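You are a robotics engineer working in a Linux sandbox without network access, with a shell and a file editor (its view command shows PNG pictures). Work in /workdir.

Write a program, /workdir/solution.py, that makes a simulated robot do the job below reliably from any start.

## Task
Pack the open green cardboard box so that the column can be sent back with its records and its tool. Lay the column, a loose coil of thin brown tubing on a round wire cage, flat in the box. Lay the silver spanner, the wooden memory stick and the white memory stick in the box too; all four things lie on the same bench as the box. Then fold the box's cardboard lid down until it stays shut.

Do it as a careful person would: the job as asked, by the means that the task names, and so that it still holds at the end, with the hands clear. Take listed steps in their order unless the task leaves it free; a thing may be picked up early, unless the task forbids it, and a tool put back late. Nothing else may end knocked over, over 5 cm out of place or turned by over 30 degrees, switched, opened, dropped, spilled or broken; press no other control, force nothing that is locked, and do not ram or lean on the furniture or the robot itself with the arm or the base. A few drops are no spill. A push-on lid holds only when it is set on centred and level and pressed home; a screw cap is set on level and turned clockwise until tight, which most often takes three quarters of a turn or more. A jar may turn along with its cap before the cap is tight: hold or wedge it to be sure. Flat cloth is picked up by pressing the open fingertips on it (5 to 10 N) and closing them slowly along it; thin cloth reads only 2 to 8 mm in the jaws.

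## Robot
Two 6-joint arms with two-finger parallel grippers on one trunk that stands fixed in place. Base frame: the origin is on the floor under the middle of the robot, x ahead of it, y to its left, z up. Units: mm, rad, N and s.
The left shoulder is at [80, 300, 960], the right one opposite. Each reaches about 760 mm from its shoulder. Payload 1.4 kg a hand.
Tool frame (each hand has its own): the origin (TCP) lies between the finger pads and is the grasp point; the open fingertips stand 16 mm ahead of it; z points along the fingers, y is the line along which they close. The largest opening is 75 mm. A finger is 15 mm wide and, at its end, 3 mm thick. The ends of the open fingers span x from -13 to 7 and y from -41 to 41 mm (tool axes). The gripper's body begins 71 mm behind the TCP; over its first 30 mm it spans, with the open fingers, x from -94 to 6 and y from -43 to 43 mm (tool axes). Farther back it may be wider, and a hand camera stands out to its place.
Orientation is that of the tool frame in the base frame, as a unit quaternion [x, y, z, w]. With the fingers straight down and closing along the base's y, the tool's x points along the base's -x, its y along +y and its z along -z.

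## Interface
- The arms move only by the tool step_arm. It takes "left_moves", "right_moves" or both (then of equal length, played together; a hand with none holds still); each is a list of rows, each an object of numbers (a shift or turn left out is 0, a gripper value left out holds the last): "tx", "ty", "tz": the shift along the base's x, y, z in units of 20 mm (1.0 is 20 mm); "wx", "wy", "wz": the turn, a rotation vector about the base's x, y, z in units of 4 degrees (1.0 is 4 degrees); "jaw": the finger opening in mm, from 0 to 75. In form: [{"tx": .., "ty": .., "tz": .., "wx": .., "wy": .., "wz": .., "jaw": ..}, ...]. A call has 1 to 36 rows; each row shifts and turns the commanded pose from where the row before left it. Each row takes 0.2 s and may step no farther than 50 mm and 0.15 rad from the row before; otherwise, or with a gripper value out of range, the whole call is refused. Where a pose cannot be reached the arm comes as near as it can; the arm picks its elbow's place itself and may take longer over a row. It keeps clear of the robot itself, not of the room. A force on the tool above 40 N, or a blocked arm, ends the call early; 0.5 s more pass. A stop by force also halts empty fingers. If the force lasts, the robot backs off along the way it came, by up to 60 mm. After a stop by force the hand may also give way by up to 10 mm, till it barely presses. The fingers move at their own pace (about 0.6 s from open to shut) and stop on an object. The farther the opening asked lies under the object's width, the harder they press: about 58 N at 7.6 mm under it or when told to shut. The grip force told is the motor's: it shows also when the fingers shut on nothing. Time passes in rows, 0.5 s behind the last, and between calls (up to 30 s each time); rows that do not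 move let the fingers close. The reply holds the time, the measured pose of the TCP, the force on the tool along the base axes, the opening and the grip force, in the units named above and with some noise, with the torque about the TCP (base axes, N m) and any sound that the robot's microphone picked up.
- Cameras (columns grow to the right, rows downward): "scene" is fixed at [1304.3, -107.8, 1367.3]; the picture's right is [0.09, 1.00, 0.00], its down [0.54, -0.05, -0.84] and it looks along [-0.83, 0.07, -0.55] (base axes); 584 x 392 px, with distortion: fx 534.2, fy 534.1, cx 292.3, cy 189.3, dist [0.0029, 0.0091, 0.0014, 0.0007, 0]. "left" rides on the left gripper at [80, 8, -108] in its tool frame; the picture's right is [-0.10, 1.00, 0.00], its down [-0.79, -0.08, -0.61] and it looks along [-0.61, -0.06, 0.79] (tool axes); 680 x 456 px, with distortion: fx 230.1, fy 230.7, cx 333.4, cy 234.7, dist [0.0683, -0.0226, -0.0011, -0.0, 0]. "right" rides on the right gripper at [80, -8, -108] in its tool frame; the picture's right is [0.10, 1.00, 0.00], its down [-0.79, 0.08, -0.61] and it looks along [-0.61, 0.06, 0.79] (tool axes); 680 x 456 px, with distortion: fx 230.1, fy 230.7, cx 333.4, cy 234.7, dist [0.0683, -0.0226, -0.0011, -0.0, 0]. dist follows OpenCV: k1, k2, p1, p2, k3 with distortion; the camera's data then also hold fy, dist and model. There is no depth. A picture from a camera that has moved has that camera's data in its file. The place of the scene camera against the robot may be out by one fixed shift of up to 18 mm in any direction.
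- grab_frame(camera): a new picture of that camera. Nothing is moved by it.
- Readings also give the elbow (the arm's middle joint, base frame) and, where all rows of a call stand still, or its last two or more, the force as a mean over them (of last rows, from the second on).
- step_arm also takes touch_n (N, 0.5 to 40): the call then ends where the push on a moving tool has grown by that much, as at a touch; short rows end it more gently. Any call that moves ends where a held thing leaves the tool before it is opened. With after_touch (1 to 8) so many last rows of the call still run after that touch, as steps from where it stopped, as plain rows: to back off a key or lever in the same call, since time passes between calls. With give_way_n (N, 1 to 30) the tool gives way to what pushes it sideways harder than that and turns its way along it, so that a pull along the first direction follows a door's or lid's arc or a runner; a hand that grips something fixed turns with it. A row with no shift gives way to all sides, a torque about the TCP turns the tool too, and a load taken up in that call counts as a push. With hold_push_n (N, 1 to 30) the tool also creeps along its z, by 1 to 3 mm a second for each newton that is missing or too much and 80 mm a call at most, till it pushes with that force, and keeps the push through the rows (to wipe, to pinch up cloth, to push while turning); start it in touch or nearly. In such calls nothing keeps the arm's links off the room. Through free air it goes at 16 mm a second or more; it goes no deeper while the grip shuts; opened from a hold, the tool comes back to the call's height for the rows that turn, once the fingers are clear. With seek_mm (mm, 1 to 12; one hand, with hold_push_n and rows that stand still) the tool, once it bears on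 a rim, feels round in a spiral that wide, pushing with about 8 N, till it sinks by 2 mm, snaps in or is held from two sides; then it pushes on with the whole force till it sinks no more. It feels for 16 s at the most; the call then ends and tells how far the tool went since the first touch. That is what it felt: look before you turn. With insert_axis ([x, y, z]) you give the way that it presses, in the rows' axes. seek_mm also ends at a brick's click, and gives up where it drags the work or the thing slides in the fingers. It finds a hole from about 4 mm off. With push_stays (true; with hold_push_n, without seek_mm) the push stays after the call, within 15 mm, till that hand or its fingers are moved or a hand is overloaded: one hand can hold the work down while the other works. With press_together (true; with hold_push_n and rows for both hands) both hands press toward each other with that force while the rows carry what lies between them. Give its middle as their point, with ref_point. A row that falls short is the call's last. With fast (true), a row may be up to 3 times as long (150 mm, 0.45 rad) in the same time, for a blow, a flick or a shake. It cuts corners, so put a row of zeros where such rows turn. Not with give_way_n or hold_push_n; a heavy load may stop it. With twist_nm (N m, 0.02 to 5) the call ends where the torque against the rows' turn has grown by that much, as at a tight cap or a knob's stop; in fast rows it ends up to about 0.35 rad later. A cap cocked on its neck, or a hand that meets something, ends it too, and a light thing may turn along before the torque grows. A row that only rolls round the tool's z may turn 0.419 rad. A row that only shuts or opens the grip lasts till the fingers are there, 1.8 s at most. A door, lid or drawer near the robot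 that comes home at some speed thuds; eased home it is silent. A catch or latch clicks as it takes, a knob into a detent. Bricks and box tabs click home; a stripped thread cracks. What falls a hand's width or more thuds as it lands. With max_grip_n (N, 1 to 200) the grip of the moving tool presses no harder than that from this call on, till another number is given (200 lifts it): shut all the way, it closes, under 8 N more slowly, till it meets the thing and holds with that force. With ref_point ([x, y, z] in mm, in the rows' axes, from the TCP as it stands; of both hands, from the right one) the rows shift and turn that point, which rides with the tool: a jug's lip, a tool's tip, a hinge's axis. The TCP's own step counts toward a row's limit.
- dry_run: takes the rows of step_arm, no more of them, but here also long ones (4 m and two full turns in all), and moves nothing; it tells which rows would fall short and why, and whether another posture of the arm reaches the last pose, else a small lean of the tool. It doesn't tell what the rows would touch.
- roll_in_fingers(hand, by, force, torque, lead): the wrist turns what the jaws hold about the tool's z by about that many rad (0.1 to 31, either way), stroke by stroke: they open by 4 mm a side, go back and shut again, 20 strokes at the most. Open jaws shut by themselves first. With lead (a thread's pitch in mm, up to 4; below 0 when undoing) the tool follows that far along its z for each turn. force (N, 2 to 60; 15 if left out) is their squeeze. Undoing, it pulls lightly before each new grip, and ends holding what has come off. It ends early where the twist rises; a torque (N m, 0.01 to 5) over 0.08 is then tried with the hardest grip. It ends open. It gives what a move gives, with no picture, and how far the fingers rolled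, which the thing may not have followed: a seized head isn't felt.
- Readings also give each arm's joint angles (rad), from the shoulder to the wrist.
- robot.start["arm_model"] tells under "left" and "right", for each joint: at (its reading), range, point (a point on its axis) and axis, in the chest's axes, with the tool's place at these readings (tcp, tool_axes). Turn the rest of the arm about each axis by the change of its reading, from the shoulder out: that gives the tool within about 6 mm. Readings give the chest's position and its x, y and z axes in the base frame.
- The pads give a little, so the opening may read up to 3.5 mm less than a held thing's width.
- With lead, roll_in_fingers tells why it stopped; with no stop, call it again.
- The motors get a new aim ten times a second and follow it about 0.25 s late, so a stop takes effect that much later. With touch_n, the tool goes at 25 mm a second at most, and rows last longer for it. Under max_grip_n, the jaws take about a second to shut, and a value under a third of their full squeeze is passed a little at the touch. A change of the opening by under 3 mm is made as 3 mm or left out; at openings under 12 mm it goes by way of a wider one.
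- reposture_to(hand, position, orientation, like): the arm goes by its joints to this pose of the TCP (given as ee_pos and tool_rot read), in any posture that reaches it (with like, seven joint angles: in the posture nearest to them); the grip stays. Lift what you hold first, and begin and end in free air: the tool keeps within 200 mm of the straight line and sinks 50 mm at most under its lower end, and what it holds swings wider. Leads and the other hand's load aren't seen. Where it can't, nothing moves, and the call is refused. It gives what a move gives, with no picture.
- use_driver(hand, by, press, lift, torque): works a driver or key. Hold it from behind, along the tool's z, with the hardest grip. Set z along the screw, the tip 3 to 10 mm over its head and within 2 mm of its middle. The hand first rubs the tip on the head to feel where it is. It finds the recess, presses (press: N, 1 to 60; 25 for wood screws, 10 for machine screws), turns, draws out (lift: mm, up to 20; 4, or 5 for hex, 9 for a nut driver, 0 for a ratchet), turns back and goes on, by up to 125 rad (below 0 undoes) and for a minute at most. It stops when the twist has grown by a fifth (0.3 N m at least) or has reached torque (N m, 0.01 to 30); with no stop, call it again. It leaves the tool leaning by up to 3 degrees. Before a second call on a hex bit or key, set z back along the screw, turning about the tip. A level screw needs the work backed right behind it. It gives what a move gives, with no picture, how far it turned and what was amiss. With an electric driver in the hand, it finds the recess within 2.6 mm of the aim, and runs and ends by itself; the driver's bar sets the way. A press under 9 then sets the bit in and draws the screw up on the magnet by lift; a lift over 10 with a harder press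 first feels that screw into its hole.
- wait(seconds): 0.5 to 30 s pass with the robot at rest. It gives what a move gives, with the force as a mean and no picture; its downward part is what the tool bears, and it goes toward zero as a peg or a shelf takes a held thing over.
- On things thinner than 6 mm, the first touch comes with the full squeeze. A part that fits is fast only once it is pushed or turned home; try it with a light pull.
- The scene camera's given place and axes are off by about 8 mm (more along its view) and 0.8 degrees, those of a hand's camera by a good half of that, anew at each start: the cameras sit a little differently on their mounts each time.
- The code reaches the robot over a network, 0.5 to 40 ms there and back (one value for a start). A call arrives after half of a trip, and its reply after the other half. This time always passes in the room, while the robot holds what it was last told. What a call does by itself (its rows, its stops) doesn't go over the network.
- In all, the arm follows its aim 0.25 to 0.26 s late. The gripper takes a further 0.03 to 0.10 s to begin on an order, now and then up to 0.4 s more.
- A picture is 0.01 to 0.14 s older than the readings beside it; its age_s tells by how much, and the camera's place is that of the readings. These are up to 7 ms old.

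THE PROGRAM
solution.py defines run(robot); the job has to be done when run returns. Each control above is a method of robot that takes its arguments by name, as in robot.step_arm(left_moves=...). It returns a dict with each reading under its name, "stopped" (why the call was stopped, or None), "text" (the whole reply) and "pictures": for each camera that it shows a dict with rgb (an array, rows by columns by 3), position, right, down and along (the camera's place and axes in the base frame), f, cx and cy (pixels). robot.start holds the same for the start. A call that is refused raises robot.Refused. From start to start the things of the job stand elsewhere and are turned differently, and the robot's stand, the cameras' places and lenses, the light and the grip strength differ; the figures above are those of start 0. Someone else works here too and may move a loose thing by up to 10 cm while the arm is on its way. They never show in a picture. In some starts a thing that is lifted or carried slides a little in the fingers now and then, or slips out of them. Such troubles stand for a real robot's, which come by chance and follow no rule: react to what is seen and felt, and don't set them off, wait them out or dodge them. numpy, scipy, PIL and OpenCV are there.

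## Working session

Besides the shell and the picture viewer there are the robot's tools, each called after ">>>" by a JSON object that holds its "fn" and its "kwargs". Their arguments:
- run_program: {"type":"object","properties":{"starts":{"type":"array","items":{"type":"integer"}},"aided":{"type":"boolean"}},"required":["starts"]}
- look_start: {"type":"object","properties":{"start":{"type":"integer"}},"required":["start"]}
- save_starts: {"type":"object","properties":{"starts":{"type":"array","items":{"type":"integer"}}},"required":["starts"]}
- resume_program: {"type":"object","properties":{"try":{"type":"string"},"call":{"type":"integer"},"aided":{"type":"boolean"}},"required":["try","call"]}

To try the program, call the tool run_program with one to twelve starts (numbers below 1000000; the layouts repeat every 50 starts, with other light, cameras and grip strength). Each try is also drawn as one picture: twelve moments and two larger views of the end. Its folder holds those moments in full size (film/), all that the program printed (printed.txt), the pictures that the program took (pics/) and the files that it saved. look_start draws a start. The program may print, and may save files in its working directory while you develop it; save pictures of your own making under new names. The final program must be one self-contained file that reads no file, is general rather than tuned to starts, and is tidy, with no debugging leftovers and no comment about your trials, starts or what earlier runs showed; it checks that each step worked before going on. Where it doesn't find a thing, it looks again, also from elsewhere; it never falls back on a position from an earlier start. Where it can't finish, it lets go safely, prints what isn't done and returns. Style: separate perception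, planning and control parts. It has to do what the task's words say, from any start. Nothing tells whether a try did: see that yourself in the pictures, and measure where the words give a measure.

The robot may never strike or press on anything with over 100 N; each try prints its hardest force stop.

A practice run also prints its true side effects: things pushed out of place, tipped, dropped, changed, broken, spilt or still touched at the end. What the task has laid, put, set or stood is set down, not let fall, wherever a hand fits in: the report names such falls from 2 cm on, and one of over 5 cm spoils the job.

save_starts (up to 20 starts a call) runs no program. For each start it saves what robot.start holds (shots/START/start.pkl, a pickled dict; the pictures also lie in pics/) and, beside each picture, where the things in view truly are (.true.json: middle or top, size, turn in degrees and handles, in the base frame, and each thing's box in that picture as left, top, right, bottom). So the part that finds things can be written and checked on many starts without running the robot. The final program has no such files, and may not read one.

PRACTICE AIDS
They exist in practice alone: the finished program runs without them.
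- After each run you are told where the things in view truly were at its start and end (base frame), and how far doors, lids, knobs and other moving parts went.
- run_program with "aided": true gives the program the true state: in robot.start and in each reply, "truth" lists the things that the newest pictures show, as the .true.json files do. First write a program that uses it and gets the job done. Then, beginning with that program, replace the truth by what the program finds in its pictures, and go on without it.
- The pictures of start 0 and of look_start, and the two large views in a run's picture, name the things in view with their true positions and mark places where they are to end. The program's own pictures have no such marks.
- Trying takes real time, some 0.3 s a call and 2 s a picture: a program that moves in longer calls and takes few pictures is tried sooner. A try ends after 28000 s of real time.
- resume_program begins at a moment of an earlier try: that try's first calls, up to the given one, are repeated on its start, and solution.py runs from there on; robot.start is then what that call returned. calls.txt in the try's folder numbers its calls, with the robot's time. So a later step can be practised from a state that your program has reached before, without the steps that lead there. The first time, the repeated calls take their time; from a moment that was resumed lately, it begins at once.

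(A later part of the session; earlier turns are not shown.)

```bash
cd /workdir && cat src/d1_track.py src/d2_things.py src/d4_eyes.py
```

```text
# ======================================================================================
# Perception: where cameras, hands and box truly are
# ======================================================================================

class Calibration:
    """An iterated Kalman filter over the cameras' mounts, the arms' errors and the box's pose."""

    MOUNT = {"scene": slice(0, 6), "left": slice(6, 12), "right": slice(12, 18)}
    ARM = {"left": slice(18, 27), "right": slice(27, 36)}   # the joints' zero errors, then the TCP's error at the start
    BOX, SLACK = slice(36, 40), slice(40, 46)               # the slack is one picture's own error of pose
    AT_REST, ANYWHERE = np.array([0.3, 0.3, 0.1 * DEG, 0.3 * DEG]), np.array([40, 40, 10 * DEG, 15 * DEG])
    POSTURE = np.array([*np.array([0.05, 0.08, 0.08, 0.15, 0.1, 0.1]) * DEG, 0.3, 0.3, 0.3])     # change from picture to picture

    def __init__(self, start):
        chest = np.array(start["chest position"])
        self.nominal = {hand: Kinematics(start["arm_model"][hand], chest) for hand in HANDS}
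        self.first_poses = {hand: read_pose(start, hand) for hand in HANDS}
        self.first_angles = {hand: self.nominal[hand].inverse(*self.first_poses[hand])[0] for hand in HANDS}
        self.mounts = {hand: chained(inverted(self.first_poses[hand]), told_pose(start["pictures"][hand])) for hand in HANDS}
        mount, arm = [3, 3, 5.5] + [0.4 * DEG] * 3, [*np.array([0.6, 0.6, 0.7, 3.5, 2, 2.5]) * DEG, 5, 7, 3]
        self.mean = np.zeros(46)
        self.cov = np.diag(np.r_[[12] * 3, [0.9 * DEG] * 3, mount, mount, arm, arm, np.ones(10)] ** 2)

    @property
    def box(self):
        return Box(*self.mean[self.BOX])

    def offsets(self, hand):
        """True angles less read ones."""
        return self.mean[self.ARM[hand]][:6]

    def base_shift(self, hand, state):
        errors = state[self.ARM[hand]]
        return self.first_poses[hand][0] + errors[6:] - self.nominal[hand].forward(self.first_angles[hand] + errors[:6])[0]

    def kinematics(self, hand):
        """The arm as it truly stands; it goes with true angles."""
        true = copy(self.nominal[hand])
        true.base = true.base + self.base_shift(hand, self.mean)
        true.low, true.high = true.low + self.offsets(hand), true.high + self.offsets(hand)
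        return true

    def tool_pose(self, hand, read_angles, state):
        p, rot = self.nominal[hand].forward(read_angles + state[self.ARM[hand]][:6])
        return p + self.base_shift(hand, state), rot

    def mount(self, hand, state):
        return shifted(self.mounts[hand], state[self.MOUNT[hand]])

    def camera_pose(self, view, state=None):
        state, camera = self.mean if state is None else state, view.camera
        if camera == "scene":
            return shifted(view.told, state[self.MOUNT[camera]] + 0.3 * state[self.SLACK])
        return shifted(chained(self.tool_pose(camera, view.angles[camera], state), self.mount(camera, state)), state[self.SLACK])

    def doubt(self, hand, read_angles):
        """The standard error of the TCP's place relative to the box."""
        def place(state):
            return Box(*state[self.BOX]).local(self.tool_pose(hand, read_angles, state)[0])

        slopes = np.array([place(self.mean + step) - place(self.mean) for step in np.eye(len(self.mean)) * 1e-4]) / 1e-4
        return float(np.sqrt(np.trace(slopes.T @ self.cov @ slopes)))

    def fit(self, camera, mean, cov, measure, reaches):
        """Fits to what measure(state, reach) finds. Gives the result, its share of the outline and its surprise."""
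        mean, cov = mean.copy(), cov.copy()
        mean[self.SLACK], cov[self.SLACK], cov[:, self.SLACK] = 0, 0, 0
        cov[self.SLACK, self.SLACK] = np.diag(np.repeat([0.7, 0.15 * DEG], 3) ** 2)
        prior, steps, state = np.linalg.inv(cov), np.diag(1e-2 * np.sqrt(np.diag(cov))), mean
        used = np.r_[self.MOUNT[camera], self.ARM.get(camera, slice(0, 0)), self.BOX, self.SLACK]
        for reach in reaches:
            misses, expected = measure(state, reach)
            for _ in range(2):
                now = misses(state)
                slopes = np.zeros((len(now), len(state)))
                for k in used:
                    slopes[:, k] = (misses(state + steps[k]) - now) / steps[k, k]
                weights = 1 / (1 + (now / max(0.7, reach / 5)) ** 2) / max(1.3, reach / 6) ** 2
                info = prior + slopes.T * weights @ slopes
                state = state - np.linalg.solve(info, slopes.T @ (weights * now) + prior @ (state - mean))
        close = int(np.sum(np.abs(misses(state)) < 1))
        return Fit(state, np.linalg.inv(info), close, close / max(expected, 1), float((state - mean) @ prior @ (state - mean)))

    def fit_box(self, view, guess=None):
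        """Fits to the box's outline: with the box at rest, or with the box anywhere near a guess."""
        mean, cov = self.mean.copy(), self.cov.copy()
        cov[self.BOX, self.BOX] += np.diag((self.AT_REST if guess is None else self.ANYWHERE) ** 2)
        if guess is not None:
            mean[self.BOX] = astuple(guess)
        if view.camera in HANDS:
            cov[self.ARM[view.camera], self.ARM[view.camera]] += np.diag(self.POSTURE ** 2)

        def measure(state, reach):
            view.pose = self.camera_pose(view, state)
            edges = find_edges(view, Box(*state[self.BOX]), reach)
            return lambda s: edges.misses(view, self.camera_pose(view, s), Box(*s[self.BOX])), edges.expected

        return self.fit(view.camera, mean, cov, measure, (20, 10, 5, 3) if view.camera == "scene" else (45, 30, 15, 8, 4, 3))

    def fit_fingers(self, view):
        def measure(state, reach):
            points, pixels, normals, expected = find_fingers(view, self.mount(view.camera, state), reach)
            return lambda s: np.sum((view.project(points, self.mount(view.camera, s)) - pixels) * normals, -1), expected

        return self.fit(view.camera, self.mean, self.cov, measure, (25, 15, 8, 4, 2))

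    def adopt(self, fit):
        self.mean, self.cov = fit.state.copy(), fit.cov
        self.mean[self.SLACK] = 0


@dataclass
class Fit:
    state: np.ndarray
    cov: np.ndarray
    count: int                          # points of the outline that were found where the fit puts them
    share: float
    surprise: float                     # squared Mahalanobis distance from what was expected

    @property
    def box(self):
        return Box(*self.state[Calibration.BOX])

    @property
    def good(self):
        return self.count >= 25 and self.share > 0.55 and self.surprise < 40


# ======================================================================================
# Perception: the things
# ======================================================================================

ORANGE, WHITE, METAL, LABEL, PLAIN = range(5)       # what a spot may look like


def work_area(front):
    return np.array([[front - CAGE_OUTER, -600.0], [front + WORK_DEPTH, 620.0]])


def around(centre, reach):
    return np.array([centre[:2] - reach, centre[:2] + reach])


def patch(x0, x1, y0, y1, step=3.5):
    return corners(np.linspace(x0, x1, int((x1 - x0) / step) + 1), np.linspace(y0, y1, int((y1 - y0) / step) + 1), [0])[:, :2]


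def arc(radius, count, x=0.0):
    angles = np.arange(count) * 2 * np.pi / count
    return np.column_stack([x + radius * np.cos(angles), radius * np.sin(angles)])


def border(x0, x1, half):
    """Strips just outside the long sides and the back of a stick's body."""
    return [patch(x0, x1, half + 2, half + 6), patch(x0, x1, -half - 6, -half - 2), patch(x0 - 6, x0 - 2, -half, half)]


@dataclass(frozen=True)
class Template:
    """How a thing looks from above: parts (look, weight, points), and strips round it that do not have its look."""
    height: float
    parts: list
    strips: list
    threshold: float


TEMPLATES = {
    COLUMN: Template(17, [(ORANGE, 0.25, np.vstack([arc(r, 48)[k * 12:k * 12 + 12] for r in (72, 74, 76)])) for k in range(4)],
                     [arc(40, 24), arc(105, 48)], 0.35),
    SPANNER: Template(4, [(METAL, 0.25, patch(-52, -2, -3, 3, 3)), (METAL, 0.25, patch(2, 50, -3, 3, 3)),
                          (METAL, 0.25, arc(5.5, 8, -62)), (METAL, 0.25, np.vstack([patch(52, 64, y, y) for y in (-7, 7)]))],
                      [patch(-48, 42, 8, 12, 4), patch(-48, 42, -12, -8, 4), patch(-82, -75, -4, 4), patch(75, 82, -4, 4)], 0.45),
    WOODEN_STICK: Template(9, [(ORANGE, 0.45, patch(-30, -8, -8.5, 8.5)), (ORANGE, 0.45, patch(-4, 18, -8.5, 8.5)),
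                               (METAL, 0.1, patch(23, 31, -4, 4))], border(-32, 20, 10.5) + [patch(24, 28, -10, 10)], 0.5),
    WHITE_STICK: Template(7, [(WHITE, 0.375, patch(-21, -8, -8, 8, 3)), (WHITE, 0.375, patch(-5, 8, -8, 8, 3)),
                              (METAL, 0.25, patch(12, 21, -4.5, 4.5, 3))], border(-22.5, 9.5, 9.5) + [patch(25, 29, -8, 8)], 0.35),
}


def card_solids(box):
    """The box's four walls and its lid, a little thickened."""
    (origin, rot, low, high), lid = box_solids(box)
    solids = [(*lid[:2], lid[2] - 3, lid[3] + 3)]
    for axis, end in np.ndindex(2, 2):
        bounds = np.array([low - 3, high + 3])
        bounds[1 - end, axis] = bounds[end, axis] + (CARD + 6) * (1 - 2 * end)
        solids.append((origin, rot, *bounds))
    return solids


def in_sight(view, box, points):
    """The pixels of points, and whether neither the robot nor the box hides them."""
    local = view.local(points)
    pixels = view.lens.project(local)
    seen = view.lens.sees(pixels) & (local[..., 2] > 30) & (sample(view.hidden, pixels) == 0)
    for solid in card_solids(box):
        seen[seen] = ~rays_hit(solid, view.pose[0], points[seen], 1)
    return pixels, seen


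def bench_front(views, box):
    """The x of the bench's front edge: the line along y across which the light changes most."""
    xs = np.arange(240, 560, 2.0)
    points = corners(xs, np.arange(-500, 400, 6), [BENCH_Z]).reshape(len(xs), -1, 3)
    change, count = 0, 30
    for view in views:
        pixels, seen = in_sight(view, box, points)
        light, seen = np.log(sample(view.colour, pixels) + 0.03), seen & ~box.holds(points)
        both = seen[4:] & seen[:-4]
        change += np.sum(np.minimum(np.abs(light[4:] - light[:-4]).max(-1), 0.25) * both, 1)
        count += both.sum(1)
    return xs[2 + np.argmax(ndimage.uniform_filter1d(change / count, 3))]


def orangeness(red, green, blue):
    return ramp((red - blue) / (red + blue + 0.05), 0.06, 0.22) * (red > 1.1 * green)


def local_median(values, seen, size):
    """The median round each spot, with unseen spots filled from the nearest seen ones."""
    nearest = ndimage.distance_transform_edt(~seen[::4, ::4], return_distances=False, return_indices=True)
    coarse = ndimage.median_filter(values[::4, ::4][tuple(nearest)], size // 4 | 1, mode="nearest")
    return cv2.resize(coarse, None, fx=4, fy=4)[:values.shape[0], :values.shape[1]]


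class TopView:
    """What some views show of a level plane, but for the known things: how much each spot has of each look. Rows run along x."""

    STEP = 1.5

    def __init__(self, views, world, area, height):
        self.low, self.box, self.height = area[0], world.box, height
        xs, ys = (np.arange(a, b, self.STEP, dtype=np.float32) for a, b in area.T)
        self.points = np.stack([*np.meshgrid(xs, ys, indexing="ij"), np.full((len(xs), len(ys)), height, np.float32)], -1)
        self.in_box = self.box.holds(self.points)
        looks, weights = np.zeros((len(xs), len(ys), 5), np.float32), np.zeros((len(xs), len(ys)), np.float32)
        for view in views:
            eye, (pixels, seen) = view.pose[0], in_sight(view, self.box, self.points)
            seen &= self.in_box | (self.points[..., 0] > world.front)
            for thing in world.things:
                near = seen & (np.abs(self.points - thing.centre).max(-1) < thing.kind.size[0])
                seen[near] = ~self.covered(thing, eye, self.points[near])
            if seen[::4, ::4].sum() > 20:
                weight = seen * (view.lens.focal[0] * (eye[2] - height) / np.sum((self.points - eye) ** 2, -1)) ** 2
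                looks += weight[..., None] * self.looks_of(sample(view.colour, pixels), seen)
                weights += weight
        self.maps = np.dstack([looks / np.maximum(weights, 1e-9)[..., None], weights > 0]).astype(np.float32)

    def covered(self, thing, eye, points):
        """Whether the eye sees a thing in the direction of points."""
        shares = (thing.ground + np.array([0, 0.5, 1]) * thing.kind.size[2] - self.height) / (eye[2] - self.height)
        return thing_distance(thing, points + shares[:, None, None] * (eye - points)).min(0) < 4

    def looks_of(self, colour, seen):
        red, green, blue = np.moveaxis(cv2.GaussianBlur(colour, (0, 0), 0.7), -1, 0)
        light, tint = np.log(0.3 * red + 0.6 * green + 0.1 * blue + 0.03), (blue - 0.75 * green - 0.25 * red) / (green + 0.05)
        verdure = (green - 0.7 * red - 0.3 * blue) / (green + 0.03)
        ground_light, ground_tint, ground_verdure = (local_median(values, seen, int(66 / self.STEP)) for values in (light, tint, verdure))
        lighter, bluer = light - ground_light, tint - ground_tint
        not_card = ramp(verdure / np.maximum(ground_verdure, 0.04), 0.75, 0.45)
        grey = ramp(tint, 0.16, 0.1) * ramp(tint, -0.12, -0.06) * ramp(np.abs(red - green) / (green + 0.05), 0.2, 0.1)
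        white = np.clip(bluer / 0.045 + np.clip(lighter / 0.2, -1.2, 0.8), 0, 1) * ramp(light, -1.5, -1.0)
        metal = np.clip(np.maximum(np.abs(lighter) / 0.25, bluer / 0.05) - 0.15, 0, 1)
        white = grey * np.where(self.in_box, not_card * ramp(lighter, 0.1, 0.4), white)
        metal = grey * np.where(self.in_box, not_card, metal)
        on_bench = ramp(ground_light, -0.9, -0.6) * ramp(ground_tint, 0.035, 0.02)
        plain = ramp(np.abs(bluer), 0.05, 0.02) * ramp(np.abs(lighter + 0.1), 0.6, 0.25) * on_bench
        return np.dstack([orangeness(red, green, blue), white, metal, white * metal, plain])

    def read(self, look, points, poses):
        """For each pose (x, y, yaw): the mean look over those of the points that are seen, and their share."""
        world = points @ transposed(turn(2, poses[:, 2])[:, :2, :2]) + poses[:, None, :2]
        pixels = ((world - self.low) / self.STEP)[..., ::-1].astype(np.float32)
        value, seen = (cv2.remap(np.ascontiguousarray(self.maps[..., k]), pixels, None, cv2.INTER_LINEAR).mean(1) for k in (look, -1))
        return value / np.maximum(seen, 0.3), seen

    def scores(self, template, poses):
        parts, shares = np.array([self.read(look, points, poses) for look, _, points in template.parts]).transpose(1, 0, 2)
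        weights = np.array([weight for _, weight, _ in template.parts])
        main = [k for k, part in enumerate(template.parts) if part[1] == weights.max()]
        strips = np.array([self.read(template.parts[0][0], points, poses)[0] for points in template.strips])
        score = 0.7 * weights @ parts + 0.3 * parts[main].min(0) - 0.7 * strips.mean(0) - 0.3 * strips.max(0)
        plain = np.sort([self.read(PLAIN, points, poses)[0] for points in template.strips], axis=0)
        alone = 0.5 + 0.5 * plain[-1] if template.parts[0][0] == ORANGE else ramp(0.15 * plain[0] + 0.85 * plain[1:].mean(0), 0.2, 0.85)
        return score * np.where(self.box.holds(poses), 1, alone) * np.minimum(weights @ shares / 0.7, 1)

    def best_near(self, kind, pose, rng):
        span = np.array([10, 10, 15 * DEG])
        pose, cost = refine(lambda trial: -self.scores(TEMPLATES[kind], trial), pose[None], pose - span, pose + span, rng, rounds=7)
        return pose, -cost

    def find(self, kind, rng):
        """The pose (x, y, yaw) at which the maps are most like the thing, and its score."""
        template = TEMPLATES[kind]
        look = self.maps[..., template.parts[0][0]]
        if kind is COLUMN:
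            spots, yaws = self.points[::4, ::4].reshape(-1, 3), [0]
        else:
            plain = np.where(self.in_box, 1, cv2.blur(self.maps[..., PLAIN], (25, 25)))
            merit = (cv2.GaussianBlur(look, (0, 0), 2) * plain)[::3, ::3].ravel()
            spots, yaws = self.points[::3, ::3].reshape(-1, 3)[np.argsort(-merit)[:1200]], np.arange(36) * 10 * DEG
        poses = np.vstack([spots * [1, 1, 0] + [0, 0, yaw] for yaw in yaws])
        scores = np.concatenate([self.scores(template, poses[k:k + 20000]) for k in range(0, len(poses), 20000)])
        found = []
        for _ in range(3):
            first = poses[np.argmax(scores)]
            found.append(self.best_near(kind, first, rng))
            scores[(np.linalg.norm(poses[:, :2] - first[:2], axis=1) < 25) & (np.cos(poses[:, 2] - first[2]) > 0)] = -1
        return max(found, key=lambda pair: pair[1])


def tag_direction(views, world, centre):
    """The direction from the column's centre to its tag."""
    top = TopView(views, world, around(centre, CAGE_OUTER), centre[2] + CAGE_HEIGHT / 2)
    poses = centre * [1, 1, 0] + corners([0], [0], np.arange(120) * 3 * DEG)
    tag, beside = (top.read(LABEL, patch(x0, x1, 2 - TAG_HALF, TAG_HALF - 2), poses)[0]
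                   for x0, x1 in ((TAG_INNER + 3, CAGE_INNER - 3), (TAG_INNER - 11, TAG_INNER - 5)))
    return poses[np.argmax(tag - 0.5 * beside), 2]


def top_view_for(kind, views, world, area):
    """Beyond the bench's edge only the column's colour is told from the floor's."""
    world = replace(world, front=world.front - CAGE_OUTER) if kind is COLUMN else world
    return TopView(views, world, area, BENCH_Z + TEMPLATES[kind].height)


def find_thing(kind, views, world, area, rng):
    """The thing of this kind in an area, or None. The world's things are not taken for it."""
    pose, score = top_view_for(kind, views, world, area).find(kind, rng)
    if score < TEMPLATES[kind].threshold:
        return None
    centre = np.array([*pose[:2], (FLOOR_Z if world.box.holds(pose) else BENCH_Z) + kind.size[2] / 2])
    return Thing(kind, centre, tag_direction(views, replace(world, front=0), centre) if kind is COLUMN else pose[2], score)


def misplacement(thing, views, world, rng):
    """From where a thing is thought to be to where views show it: zero if they show it poorly, None if it has gone."""
    kind = thing.kind
    top = top_view_for(kind, views, world, around(thing.centre, 60 + kind.size[0] / 2))
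    starts = np.array([*thing.centre[:2], thing.yaw]) + corners([0], (-12, 0, 12), [0]) @ thing.frame[1].T
    pose, score = max((top.best_near(kind, start, rng) for start in starts), key=lambda pair: pair[1])
    return (pose - thing.centre) * [1, 1, 0] * (score > TEMPLATES[kind].threshold) if score > 0.2 else None


def column_hold(views, tool, hold):
    """The held column's pose in the tool frame. It may have swung about the fingers: the coil's colour shows how far."""
    ring = arc((CAGE_INNER + CAGE_OUTER) / 2, 120) @ np.eye(2, 3)

    def swung(by):
        return chained((np.zeros(3), exp_rot(by)), hold)

    def off_ring(view, pixels, by):
        centre, rot = chained(tool, swung(by))
        points = ring @ rot.T + centre
        scale = np.maximum(view.local(points)[:, 2], 30) / view.lens.focal[0]
        return np.min(cdist(pixels, view.project(points)) * scale, 1)

    spots = []
    for view in views:
        orange = orangeness(*np.moveaxis(cv2.GaussianBlur(view.colour, (0, 0), 1), -1, 0))
        pixels = np.argwhere(orange > 0.7)[:, ::-1]
        pixels = pixels[off_ring(view, pixels, np.zeros(3)) < 45]
        spots.append((view, pixels[::len(pixels) // 300 + 1]))

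    def misses(by):
        return np.concatenate([np.arcsinh(off_ring(view, pixels, by) / 8) for view, pixels in spots] + [25 * by])

    return swung(least_squares(misses, np.zeros(3)).x)


# ======================================================================================
# Perception: pictures as calibrated views
# ======================================================================================

class Eyes:
    """Turns pictures into calibrated views, and keeps track of the box."""

    def __init__(self, start):
        self.calibration = Calibration(start)
        self.whites = {}
        self.mount_known, self.box_known = set(), False

    @property
    def box(self):
        return self.calibration.box

    def view(self, camera, picture, reading, loads):
        """A view in which the arms and their loads (balls in the tool frame) are masked."""
        white = bench_colour(picture)
        if white is not None or camera not in self.whites:
            self.whites[camera] = np.percentile(picture["rgb"], 95, axis=(0, 1)).astype(np.float32) if white is None else white
        poses = {hand: read_pose(reading, hand) for hand in HANDS}
        if camera in HANDS:
            poses[camera] = chained(told_pose(picture), inverted(self.calibration.mounts[camera]))
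        angles = {hand: self.calibration.nominal[hand].inverse(*poses[hand])[0] for hand in HANDS}
        view = View(camera, picture, self.whites[camera], angles, {hand: reading[hand + "_gripper_width"] for hand in HANDS})
        if camera in HANDS and camera not in self.mount_known:
            fit = self.calibration.fit_fingers(view)
            if fit.good and fit.share > 0.65:
                self.calibration.adopt(fit)
                self.mount_known.add(camera)
        view.pose = self.calibration.camera_pose(view)
        for hand in HANDS:
            kin, q = self.calibration.kinematics(hand), angles[hand] + self.calibration.offsets(hand)
            p, rot = kin.forward(q)
            if hand in loads:
                view.hide_balls(loads[hand][:, :3] @ rot.T + p, loads[hand][:, 3] + 6)
            if hand == camera:
                view.hide_solids([solid @ rot.T + p for solid in hand_solids(view.jaws[hand])], 4 if hand in self.mount_known else 12)
            else:
                centres, radii = arm_balls(kin, q, hand_balls(view.jaws[hand]))
                view.hide_balls(centres, radii + 8)
        return view

    def settle(self, view, fit):
        """Takes a fit over if it is good."""
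        if fit.good:
            self.calibration.adopt(fit)
        view.pose = self.calibration.camera_pose(view)
        return fit.good

    def follow_box(self, view):
        """Whether the view shows the box where it is thought to be."""
        return self.settle(view, self.calibration.fit_box(view))

    def track_box(self, view, guesses):
        """Whether the view shows the box: near one of the guesses if there are any, or at rest, or anywhere."""
        box, fits = self.box, []
        may_be_shut = self.box_known and any(each.shut for each in (box, *guesses))

        def fits_near(starts):
            for start in starts:
                fit = self.calibration.fit_box(view, start)
                label = label_on_top(view, fit.box)
                if fit.good and ((may_be_shut or not fit.box.shut) if label is None else label == fit.box.shut):
                    yield fit

        if self.box_known:
            fits += fits_near(guesses or [None])
            if not any(fit.share > 0.8 for fit in fits):
                fits += fits_near(replace(box, lid=lid) for lid in (box.lid, LID_AJAR, 0))
        if not any(fit.share > 0.65 for fit in fits):
            fits += fits_near(guess_box(view, {0, LID_AJAR, max(box.lid, LID_AJAR)} if self.box_known else [LID_AJAR]))
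        if fits:
            expected = fits[0]
            self.box_known = self.settle(view, max(fits, key=lambda fit: fit.count * fit.share * (1.15 if fit is expected else 1)))
        return bool(fits)
```

```bash
cd /workdir && cat src/e_clear.py src/f_path.py src/g_grasp.py
```

```text
# ======================================================================================
# Planning: clearance
# ======================================================================================

BEAM_FRONT, BEAM_TOP = 150.0, 905.0      # the beam that carries the arms
THING_SCALE = 1.5                       # grazing a thing matters less than shoving the box
# Balls (x, y, z, radius) that fill the hand, in the tool frame; a finger's y counts from its pad.
FINGER_BALLS = np.array(
    [(x, 1.5, 13.5, 2.5) for x in (4, -3)] + [(x, 3, 2, 3.5) for x in (3, -5, -12)]
    + [(x, 5, -12, 6) for x in (1, -10, -20)] + [(x, 8, -28, 9) for x in (-2, -18, -34)]
    + [(-4, 13, -44, 12), (-28, 11, -44, 11), (-52, 9, -46, 10)]
    + [(-7, 18, -58, 14), (-34, 14, -58, 12), (-60, 11, -58, 11), (-85, 9, -58, 9)], float)
BODY_BALLS = np.array(
    [(x, y, -76, 13) for x in (-84, -58, -30, -4) for y in (-33, 33)]
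    + [(x, y, -74, 13) for x in (-84, -4) for y in (-11, 11)] + [(-44, 0, -74, 16)]
    + [(-80, y, -102, 17) for y in (-15, 15)] + [(-44, 0, z, 31) for z in (-105, -130, -155, -180)]
    + [(x, 0, -114, 8) for x in (-4, 12, 28, 44, 60)] + [(72, 0, -114, 11), (86, 0, -114, 20)], float)
# Balls on the arm's links: (joint that they start from, link whose axes they use, x, y, z, radius).
LINK_BALLS = ([(0, 0, 0, 0, z, 42) for z in (90, 150, 210)]
              + [(1, 1, x, y, 0, r) for x, r in ((0, 44), (-62, 38)) for y in (-25, 25)]
              + [(1, 1, -58 + 0.24 * z, 0, z, 40) for z in (35, 75, 115, 150, 185, 220)]
              + [(2, 2, 0, y, 0, 36) for y in (-15, 15)]
              + [(3, 2, x, 0, z, r) for x in (-48, -80) for z, r in ((0, 36), (-32, 28))])


def hand_balls(jaw):
    """The hand's balls, the fingers' first, for an opening or an array of them."""
    sides = np.repeat([0.5, -0.5, 0], [len(FINGER_BALLS), len(FINGER_BALLS), len(BODY_BALLS)])
    shut = np.vstack([FINGER_BALLS, FINGER_BALLS * [1, -1, 1, 1], BODY_BALLS])
    return shut + np.multiply.outer(jaw, np.outer(sides, [0, 1, 0, 0]))


def thing_balls(kind):
    """Balls that fill a thing, in its own frame."""
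    length, width, height = kind.size
    if kind is COLUMN:
        radius = (CAGE_OUTER - CAGE_INNER) / 2
        return np.array([((CAGE_OUTER - radius) * np.cos(a), (CAGE_OUTER - radius) * np.sin(a), z, radius)
                         for a in np.arange(28) * 2 * np.pi / 28 for z in (radius - height / 2, height / 2 - radius)])
    radius = height / 2
    return np.array([(x, y, 0, radius) for y in (radius - width / 2, width / 2 - radius)
                     for x in np.linspace(radius - length / 2, length / 2 - radius, int(length / 20) + 2)])


def arm_balls(kinematics, q, tool_balls):
    """Centres (..., n, 3) and radii (n) of the balls of a whole arm; the tool's come first."""
    places, rotations = kinematics.chain(q)
    tool = tool_balls[..., :3] @ transposed(rotations[-1]) + places[-1][..., None, :]
    links = np.stack([places[j] + rotations[k] @ np.array(ball[:3], float) for j, k, *ball in LINK_BALLS], -2)
    tool_radii = tool_balls[..., 3].reshape(-1, tool.shape[-2]).max(0, initial=0)
    return np.concatenate([tool, links], -2), np.r_[tool_radii, [ball[-1] for ball in LINK_BALLS]]


def world_gaps(world, centres, radii, lid=True):
    """From balls to everything but the bench and the box's floor. Things count as farther off than they are."""
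    beam = outside(centres[..., 0] - BEAM_FRONT, centres[..., 2] - BEAM_TOP)
    gear = outside(world.front + WORK_DEPTH - centres[..., 0], centres[..., 2] - BENCH_Z - GEAR_HEIGHT)
    nearest = np.minimum.reduce([wall_distance(world.box, centres), beam, gear])
    nearest = (np.minimum(nearest, lid_distance(world.box, centres)) if lid else nearest) - radii
    for thing in world.things:
        nearest = np.minimum(nearest, THING_SCALE * (thing_distance(thing, centres) - radii))
    return nearest


class Body:
    """An arm in its world, with the openings that its fingers will have, the balls of its load and those of the other arm."""

    def __init__(self, kinematics, world, jaws, load, other_arm):
        self.kinematics, self.world, self.other_arm = kinematics, world, other_arm
        self.balls = np.unique(np.vstack([*map(hand_balls, np.round(jaws)), *([] if load is None else [load])]), axis=0)

    def other_arm_distance(self, points):
        centres, radii = self.other_arm
        squares = (points ** 2).sum(-1)[..., None] - 2 * points @ centres.T + (centres ** 2).sum(-1)
        return (np.sqrt(np.maximum(squares, 0)) - radii).min(-1)

    def gaps(self, q):
        centres, radii = arm_balls(self.kinematics, q, self.balls)
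        gaps = np.minimum(world_gaps(self.world, centres, radii), centres[..., 2] - FLOOR_Z - radii)
        gaps[..., ::3] = np.minimum(gaps[..., ::3], self.other_arm_distance(centres[..., ::3, :]) - radii[::3] - 30)
        return gaps

    def clearance(self, q):
        return self.gaps(q).min(-1)


# ======================================================================================
# Planning: paths
# ======================================================================================

JOINT_REACH = np.array([550.0, 500.0, 380.0, 260.0, 200.0, 130.0])    # mm that the hand sweeps per rad


def sweep(dq):
    return np.linalg.norm(dq * JOINT_REACH, axis=-1)


def resample(path, step=None, count=None):
    along = np.r_[0, np.cumsum(sweep(np.diff(path, axis=0)) + 1e-6)]
    at = np.linspace(0, along[-1], count or int(along[-1] / step) + 2)
    return np.column_stack([np.interp(at, along, joint) for joint in path.T])


def connect(kin, is_free, start, goal, rng, tries=400):
    """A free path, by two random trees that grow toward each other."""
    low = np.maximum(kin.low + 0.05, np.minimum(start, goal) - [0.5, 0.9, 0.6, 1.2, 1.0, 1.5])
    high = np.minimum(kin.high - 0.05, np.maximum(start, goal) + [0.5, 0.3, 1.0, 0.8, 1.0, 1.5])

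    def grow(tree, target):
        nodes, parents = tree
        near = int(np.argmin(sweep(np.array(nodes) - target)))
        line = resample(np.array([nodes[near], target]), 9)[1:]
        blocked = np.flatnonzero(~is_free(line))
        free = line[:blocked[0]] if len(blocked) else line
        for q in free[::-5][::-1]:
            nodes.append(q)
            parents.append(near)
            near = len(nodes) - 1
        return len(free) > 0, len(blocked) == 0

    def branch(tree):
        nodes, parents = tree
        index, line = len(nodes) - 1, []
        while index >= 0:
            line.append(nodes[index])
            index = parents[index]
        return line

    trees = ([start], [-1]), ([goal], [-1])
    if grow(trees[0], goal)[1]:
        return np.array([start, goal])
    for attempt in range(tries):
        own, other = trees[attempt % 2], trees[1 - attempt % 2]
        target = rng.uniform(low, high)
        if attempt % 4 < 2:
            target = own[0][rng.integers(len(own[0]))] + rng.normal(size=6) * 70 / JOINT_REACH
        if grow(own, np.clip(target, kin.low + 0.05, kin.high - 0.05))[0] and grow(other, own[0][-1])[1]:
            return np.array(branch(trees[0])[::-1] + branch(trees[1]))
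    return None


def relax(body, is_free, path, wanted=45.0, rounds=120):
    """Shortens a path like a rubber band while it is pushed off whatever is near."""
    kin = body.kinematics
    probes = np.vstack([np.zeros(6), np.diag(0.5 / JOINT_REACH)])

    def strain(q):
        near = np.maximum(wanted - body.gaps(q), 0) / wanted
        return 40 * (near ** 6).sum(-1) ** 0.5 + 300 * np.maximum(0.25 - kin.room(q), 0) ** 2

    for level in (70, 35, 18):
        count = int(np.clip(sweep(np.diff(path, axis=0)).sum() / level, 4, 44))
        for _ in range(rounds // 3):
            trial = resample(path, count=count)
            value = strain(trial[1:-1, None] + probes)
            push = (value[:, :1] - value[:, 1:]) / 0.5
            spacing = sweep(trial[1] - trial[0])
            pull = (trial[:-2] + trial[2:] - 2 * trial[1:-1]) * JOINT_REACH
            step = 0.35 * pull + np.clip(push * spacing ** 2 / 150, -3, 3)
            moved = trial.copy()
            moved[1:-1] = np.clip(trial[1:-1] + step / JOINT_REACH, kin.low + 0.03, kin.high - 0.03)
            if not is_free(resample(moved, 9)).all():
                moved = trial + 0.3 * (moved - trial)
                if not is_free(resample(moved, 9)).all():
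                    break
            path = moved
    return path


def shorten(is_free, path):
    kept, index = [path[0]], 0
    while index < len(path) - 1:
        index = next((j for j in range(len(path) - 1, index + 1, -1) if is_free(resample(path[[index, j]], 9)).all()), index + 1)
        kept.append(path[index])
    return np.array(kept)


def plan_path(body, start, goal, rng):
    """Joint angles from start to goal, as clear of everything as can be had; None if there is no way."""
    ends = np.array([start, goal])
    at_ends = body.clearance(ends) - 2

    def keeps(margin, growth, q):
        """Whether angles keep the margin; toward an end that has less room, less will do."""
        return body.clearance(q) >= np.minimum(margin, np.min(at_ends + growth * sweep(q[:, None] - ends), 1))

    for margin, growth in ((20, 0.08), (12, 0.04), (7, 0.02), (3, 0)):
        path = connect(body.kinematics, partial(keeps, margin, growth), start, goal, rng)
        if path is not None:
            return relax(body, partial(keeps, margin - 1, 0.8 * growth), shorten(partial(keeps, margin, growth), path))
    return None


# ======================================================================================
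# Planning: how to take a thing and where to lay it
# ======================================================================================

HOVER = 40.0                            # the last stretch to a thing or to the floor is straight
RELEASE = 14.0                          # by so much the fingers open to let go
PINCH = np.array([1.0, 0.0, 12.0])      # where the fingertips meet a flat thing, in the tool frame


def shortfall(value, wanted):
    """A cost that is 0 from the wanted value on, 30 at zero, and steep below."""
    return 30 * (np.maximum(wanted - value, 0) / wanted) ** 2 + 30 * np.maximum(-value, 0) / wanted


def tip_depth(rot, jaw):
    """How far the lowest corner of the fingertips is below the TCP."""
    return np.max(-rot[..., 2, :] @ corners((-5, 6), (-jaw / 2 - 2, jaw / 2 + 2), (FINGER_TIP,)).T, -1)


def way_out(rot):
    """The direction in which the hand comes to a place and leaves it."""
    return unit(UP - 0.35 * rot[..., 2])


def pose_cost(kinematics, world, poses, jaw, ground, budget):
    """The cost of being near joint limits and obstacles in poses (position, rotation) of shape (k, n, ...)."""
    q, room = kinematics.solve(*poses)
    cost = shortfall(room.min(0), 0.25)
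    worth = cost < budget
    centres, radii = arm_balls(kinematics, q[:, worth], hand_balls(np.broadcast_to(jaw, cost.shape)[worth]))
    above = np.where(radii > 8, centres[..., 2] - ground, np.inf)
    gaps = np.minimum(world_gaps(world, centres, radii), above + 4 - radii)
    cost[worth] += shortfall(gaps.min((0, 2)), 20)
    cost[~worth] += 150
    return cost


def hover(pose, share=1.0):
    return pose[0] + share * HOVER * way_out(pose[1]), pose[1]


def with_hover(p, rot):
    return np.array([p, hover((p, rot))[0]]), np.array([rot, rot])


def grasp_pose(thing, choice):
    """Choices (heading, pitch, roll, offset) as tool poses, and the thing's pose in the tool frame after the grip."""
    heading, pitch, roll, offset = np.moveaxis(choice, -1, 0)
    kind, rot = thing.kind, tool_rotation(heading, pitch, roll)
    level = transposed(tool_rotation(0.0, pitch))
    if kind is COLUMN:
        to_wall = np.where(offset < 0, -1, 1)[..., None] * np.array([0, (CAGE_INNER + CAGE_OUTER) / 2, 0]) + 2 * UP
        hold = -rotate(level, to_wall), level @ turn(2, thing.yaw - heading)
        return (thing.centre + rotate(turn(2, heading), to_wall), rot), hold
    along = (kind.grip_at + kind.grip_range * offset)[..., None] * np.array([1.0, 0, 0])
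    p = thing.centre + along @ thing.frame[1].T - rot @ PINCH
    p[..., 2] = thing.ground + tip_depth(rot, kind.grip_width)
    to_pinch = (p + rot @ PINCH - thing.centre) * UP + along
    squared = level @ turn(2, np.pi * (np.cos(heading - thing.yaw) < 0))
    return (p, rot), (PINCH - rotate(squared, to_pinch), squared)


def grasp_skew(thing, choice):
    """By how much the closing fingers have to turn the thing."""
    return wrap(2 * (choice[..., 0] - thing.yaw)) / 2 * (thing.kind is not COLUMN)


def grasp_opening(thing, choice):
    """Wider for a skew grasp, and narrower on the box's floor, where there is little room."""
    in_box = thing.ground > BENCH_Z + CARD / 2
    return np.minimum(thing.kind.opening - 10 * in_box + 36 * grasp_skew(thing, choice) ** 2, WIDE_OPEN)


def grasp_cost(kinematics, world, thing, choice):
    heading, pitch, roll, offset = choice.T
    kind, pose, opening = thing.kind, grasp_pose(thing, choice)[0], grasp_opening(thing, choice)
    if kind is COLUMN:
        from_tag = np.abs(wrap(heading + np.where(offset < 0, -1, 1) * np.pi / 2 - thing.yaw))
        cost = (roll / DEG) ** 2 / 3 + (pitch / DEG - 15) ** 2 / 400 + shortfall(from_tag - 45 * DEG, 25 * DEG)
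    else:
        skew, apart = grasp_skew(thing, choice) / DEG, opening[:, None] * pose[1][..., 1]
        cost = skew ** 2 / 150 + (skew / 32) ** 4 + (pitch / DEG - 5) ** 2 / 250 + 6 * offset ** 2
        cost += 12 * (apart[:, 2] / kind.grip_height) ** 2      # the higher finger may pass over the thing
        for side in (0.5, -0.5):                                # a finger beyond the bench's edge may catch on it
            tip = pose[0] + FINGER_TIP * pose[1][..., 2] + side * apart
            cost += ramp(tip[:, 0], world.front + 8, world.front + 2) * shortfall(np.maximum(2 * side * apart[:, 2], 0), 5)
    return cost + pose_cost(kinematics, world, with_hover(*pose), opening, thing.ground, 60 - cost)


def lay_pose(box, kind, hold, choice):
    """Choices (x, y, heading, pitch, roll) as tool poses at which the thing or a finger meets the box's floor.

    Pitch and roll are the thing's. Also returns the thing's poses, and how far its centre has yet to settle."""
    x, y, heading, pitch, roll = np.moveaxis(choice, -1, 0)
    thing_rot = turn(2, heading) @ turn(0, roll) @ turn(1, pitch)
    rot = thing_rot @ transposed(hold[1])
    slope = np.abs(thing_rot[..., 2, :]) * kind.size / 2
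    centre = box.world(np.stack([x, y, 0 * x], -1))
    thing_depth = slope[..., 2] + (np.hypot if kind is COLUMN else np.add)(slope[..., 0], slope[..., 1])
    finger_depth = tip_depth(rot, kind.grip_width) + rotate(rot, hold[0])[..., 2]
    centre[..., 2] = FLOOR_Z + np.maximum(thing_depth, finger_depth)
    return (centre - rotate(rot, hold[0]), rot), (centre, thing_rot), centre[..., 2] - FLOOR_Z - kind.size[2] / 2


def lay_cost(kinematics, world, kind, hold, choice):
    pose, (centre, thing_rot), settle = lay_pose(world.box, kind, hold, choice)
    cost = 0.3 * settle + settle ** 2 / (60 if kind is COLUMN else 25) + (choice[:, 3:] ** 2).sum(1) * 20
    balls = thing_balls(kind)[::2 if kind is COLUMN else 1]
    points = balls[:, :3] @ transposed(thing_rot) + centre[:, None]
    gaps = (BOX_HALF - CARD - np.abs(world.box.local(points)[..., :2])).min(-1) - balls[:, 3]
    for other in world.things:
        gaps = np.minimum(gaps, THING_SCALE * (thing_distance(replace(other, centre=other.centre + 50 * UP), points) - balls[:, 3]))
    cost += shortfall(gaps.min(1), 14) + np.maximum(gaps.mean(1) - 14, 0) / 20       # packed close, things leave room
    return cost + pose_cost(kinematics, world, with_hover(*pose), kind.grip_width + RELEASE, FLOOR_Z, 70 - cost)


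def lay_bounds(kind, slot=None):
    span = BOX_HALF - CARD - min(kind.size[:2]) / 2
    low, high = [*-span, -np.pi, -0.45, -0.6], [*span, np.pi, 0.45, 0.6]
    if slot is not None:
        low[0], high[0] = np.array(slot) * span[0]
    return low, high


GRASP_BOUNDS = [-np.pi, -25 * DEG, -25 * DEG, -1], [np.pi, 55 * DEG, 25 * DEG, 1]


def best_grasps(kinematics, world, thing, rng):
    """Some good grasps, and the cost of the best."""
    grasps = rng.uniform(*GRASP_BOUNDS, (4000, 4))
    grasps[:, 2] *= rng.random(len(grasps))
    costs = grasp_cost(kinematics, world, thing, grasps)
    return grasps[np.argsort(costs)[:60]], costs.min()


@dataclass
class Transfer:
    grasp: np.ndarray
    lay: np.ndarray
    grasp_cost: float
    lay_cost: float

    @property
    def cost(self):
        return self.grasp_cost + self.lay_cost


def plan_transfer(kinematics, world, kind, rng, slot=None, seed=None):
    """A grasp and a place on the box's floor that suit each other; slot bounds the place along the box, from -1 to 1."""
    thing, world = world.thing(kind), world.without(kind)

    def costs(choice):
        hold = grasp_pose(thing, choice[:, :4])[1]
        return grasp_cost(kinematics, world, thing, choice[:, :4]), lay_cost(kinematics, world, kind, hold, choice[:, 4:])

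    low, high = (a + b for a, b in zip(GRASP_BOUNDS, lay_bounds(kind, slot)))
    grasps = best_grasps(kinematics, world, thing, rng)[0]
    lays = rng.uniform(low[4:], high[4:], (12000, 5))
    lays[:, 3:] *= rng.random((len(lays), 1))
    starts = np.hstack([grasps[rng.integers(len(grasps), size=len(lays))], lays])
    if seed is not None:
        starts[0] = np.r_[seed.grasp, seed.lay]
    best = refine(lambda choice: sum(costs(choice)), starts, low, high, rng)[0]
    return Transfer(best[:4], best[4:], *(float(part[0]) for part in costs(best[None])))


@dataclass
class Load:
    """What a hand holds, its pose in the tool frame, the tool's pose when it was taken, and where it is to be laid."""
    kind: Kind
    hold: tuple
    source: tuple
    lay: np.ndarray
    slot: tuple
    tried: tuple = ()                   # lays that have not worked

    @property
    def balls(self):
        balls = thing_balls(self.kind)
        return np.column_stack([balls[:, :3] @ self.hold[1].T + self.hold[0], balls[:, 3]])


def plan_lay(kinematics, world, load, rng):
    """Where and how to lay a load: as was planned if that is still good."""
    def cost(choice):
        shunned = sum(np.exp(-np.sum(((choice - lay) / [25, 25, 0.4, 0.2, 0.2]) ** 2, 1)) for lay in load.tried)
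        return lay_cost(kinematics, world, load.kind, load.hold, choice) + 10 * shunned

    low, high = lay_bounds(load.kind, load.slot)
    lays = rng.uniform(low, high, (6000, 5))
    lays[:, 3:] *= rng.random((len(lays), 1))
    best, least = refine(cost, np.vstack([load.lay, lays]), low, high, rng)
    return best if least < cost(load.lay[None])[0] - 1.5 else load.lay
```

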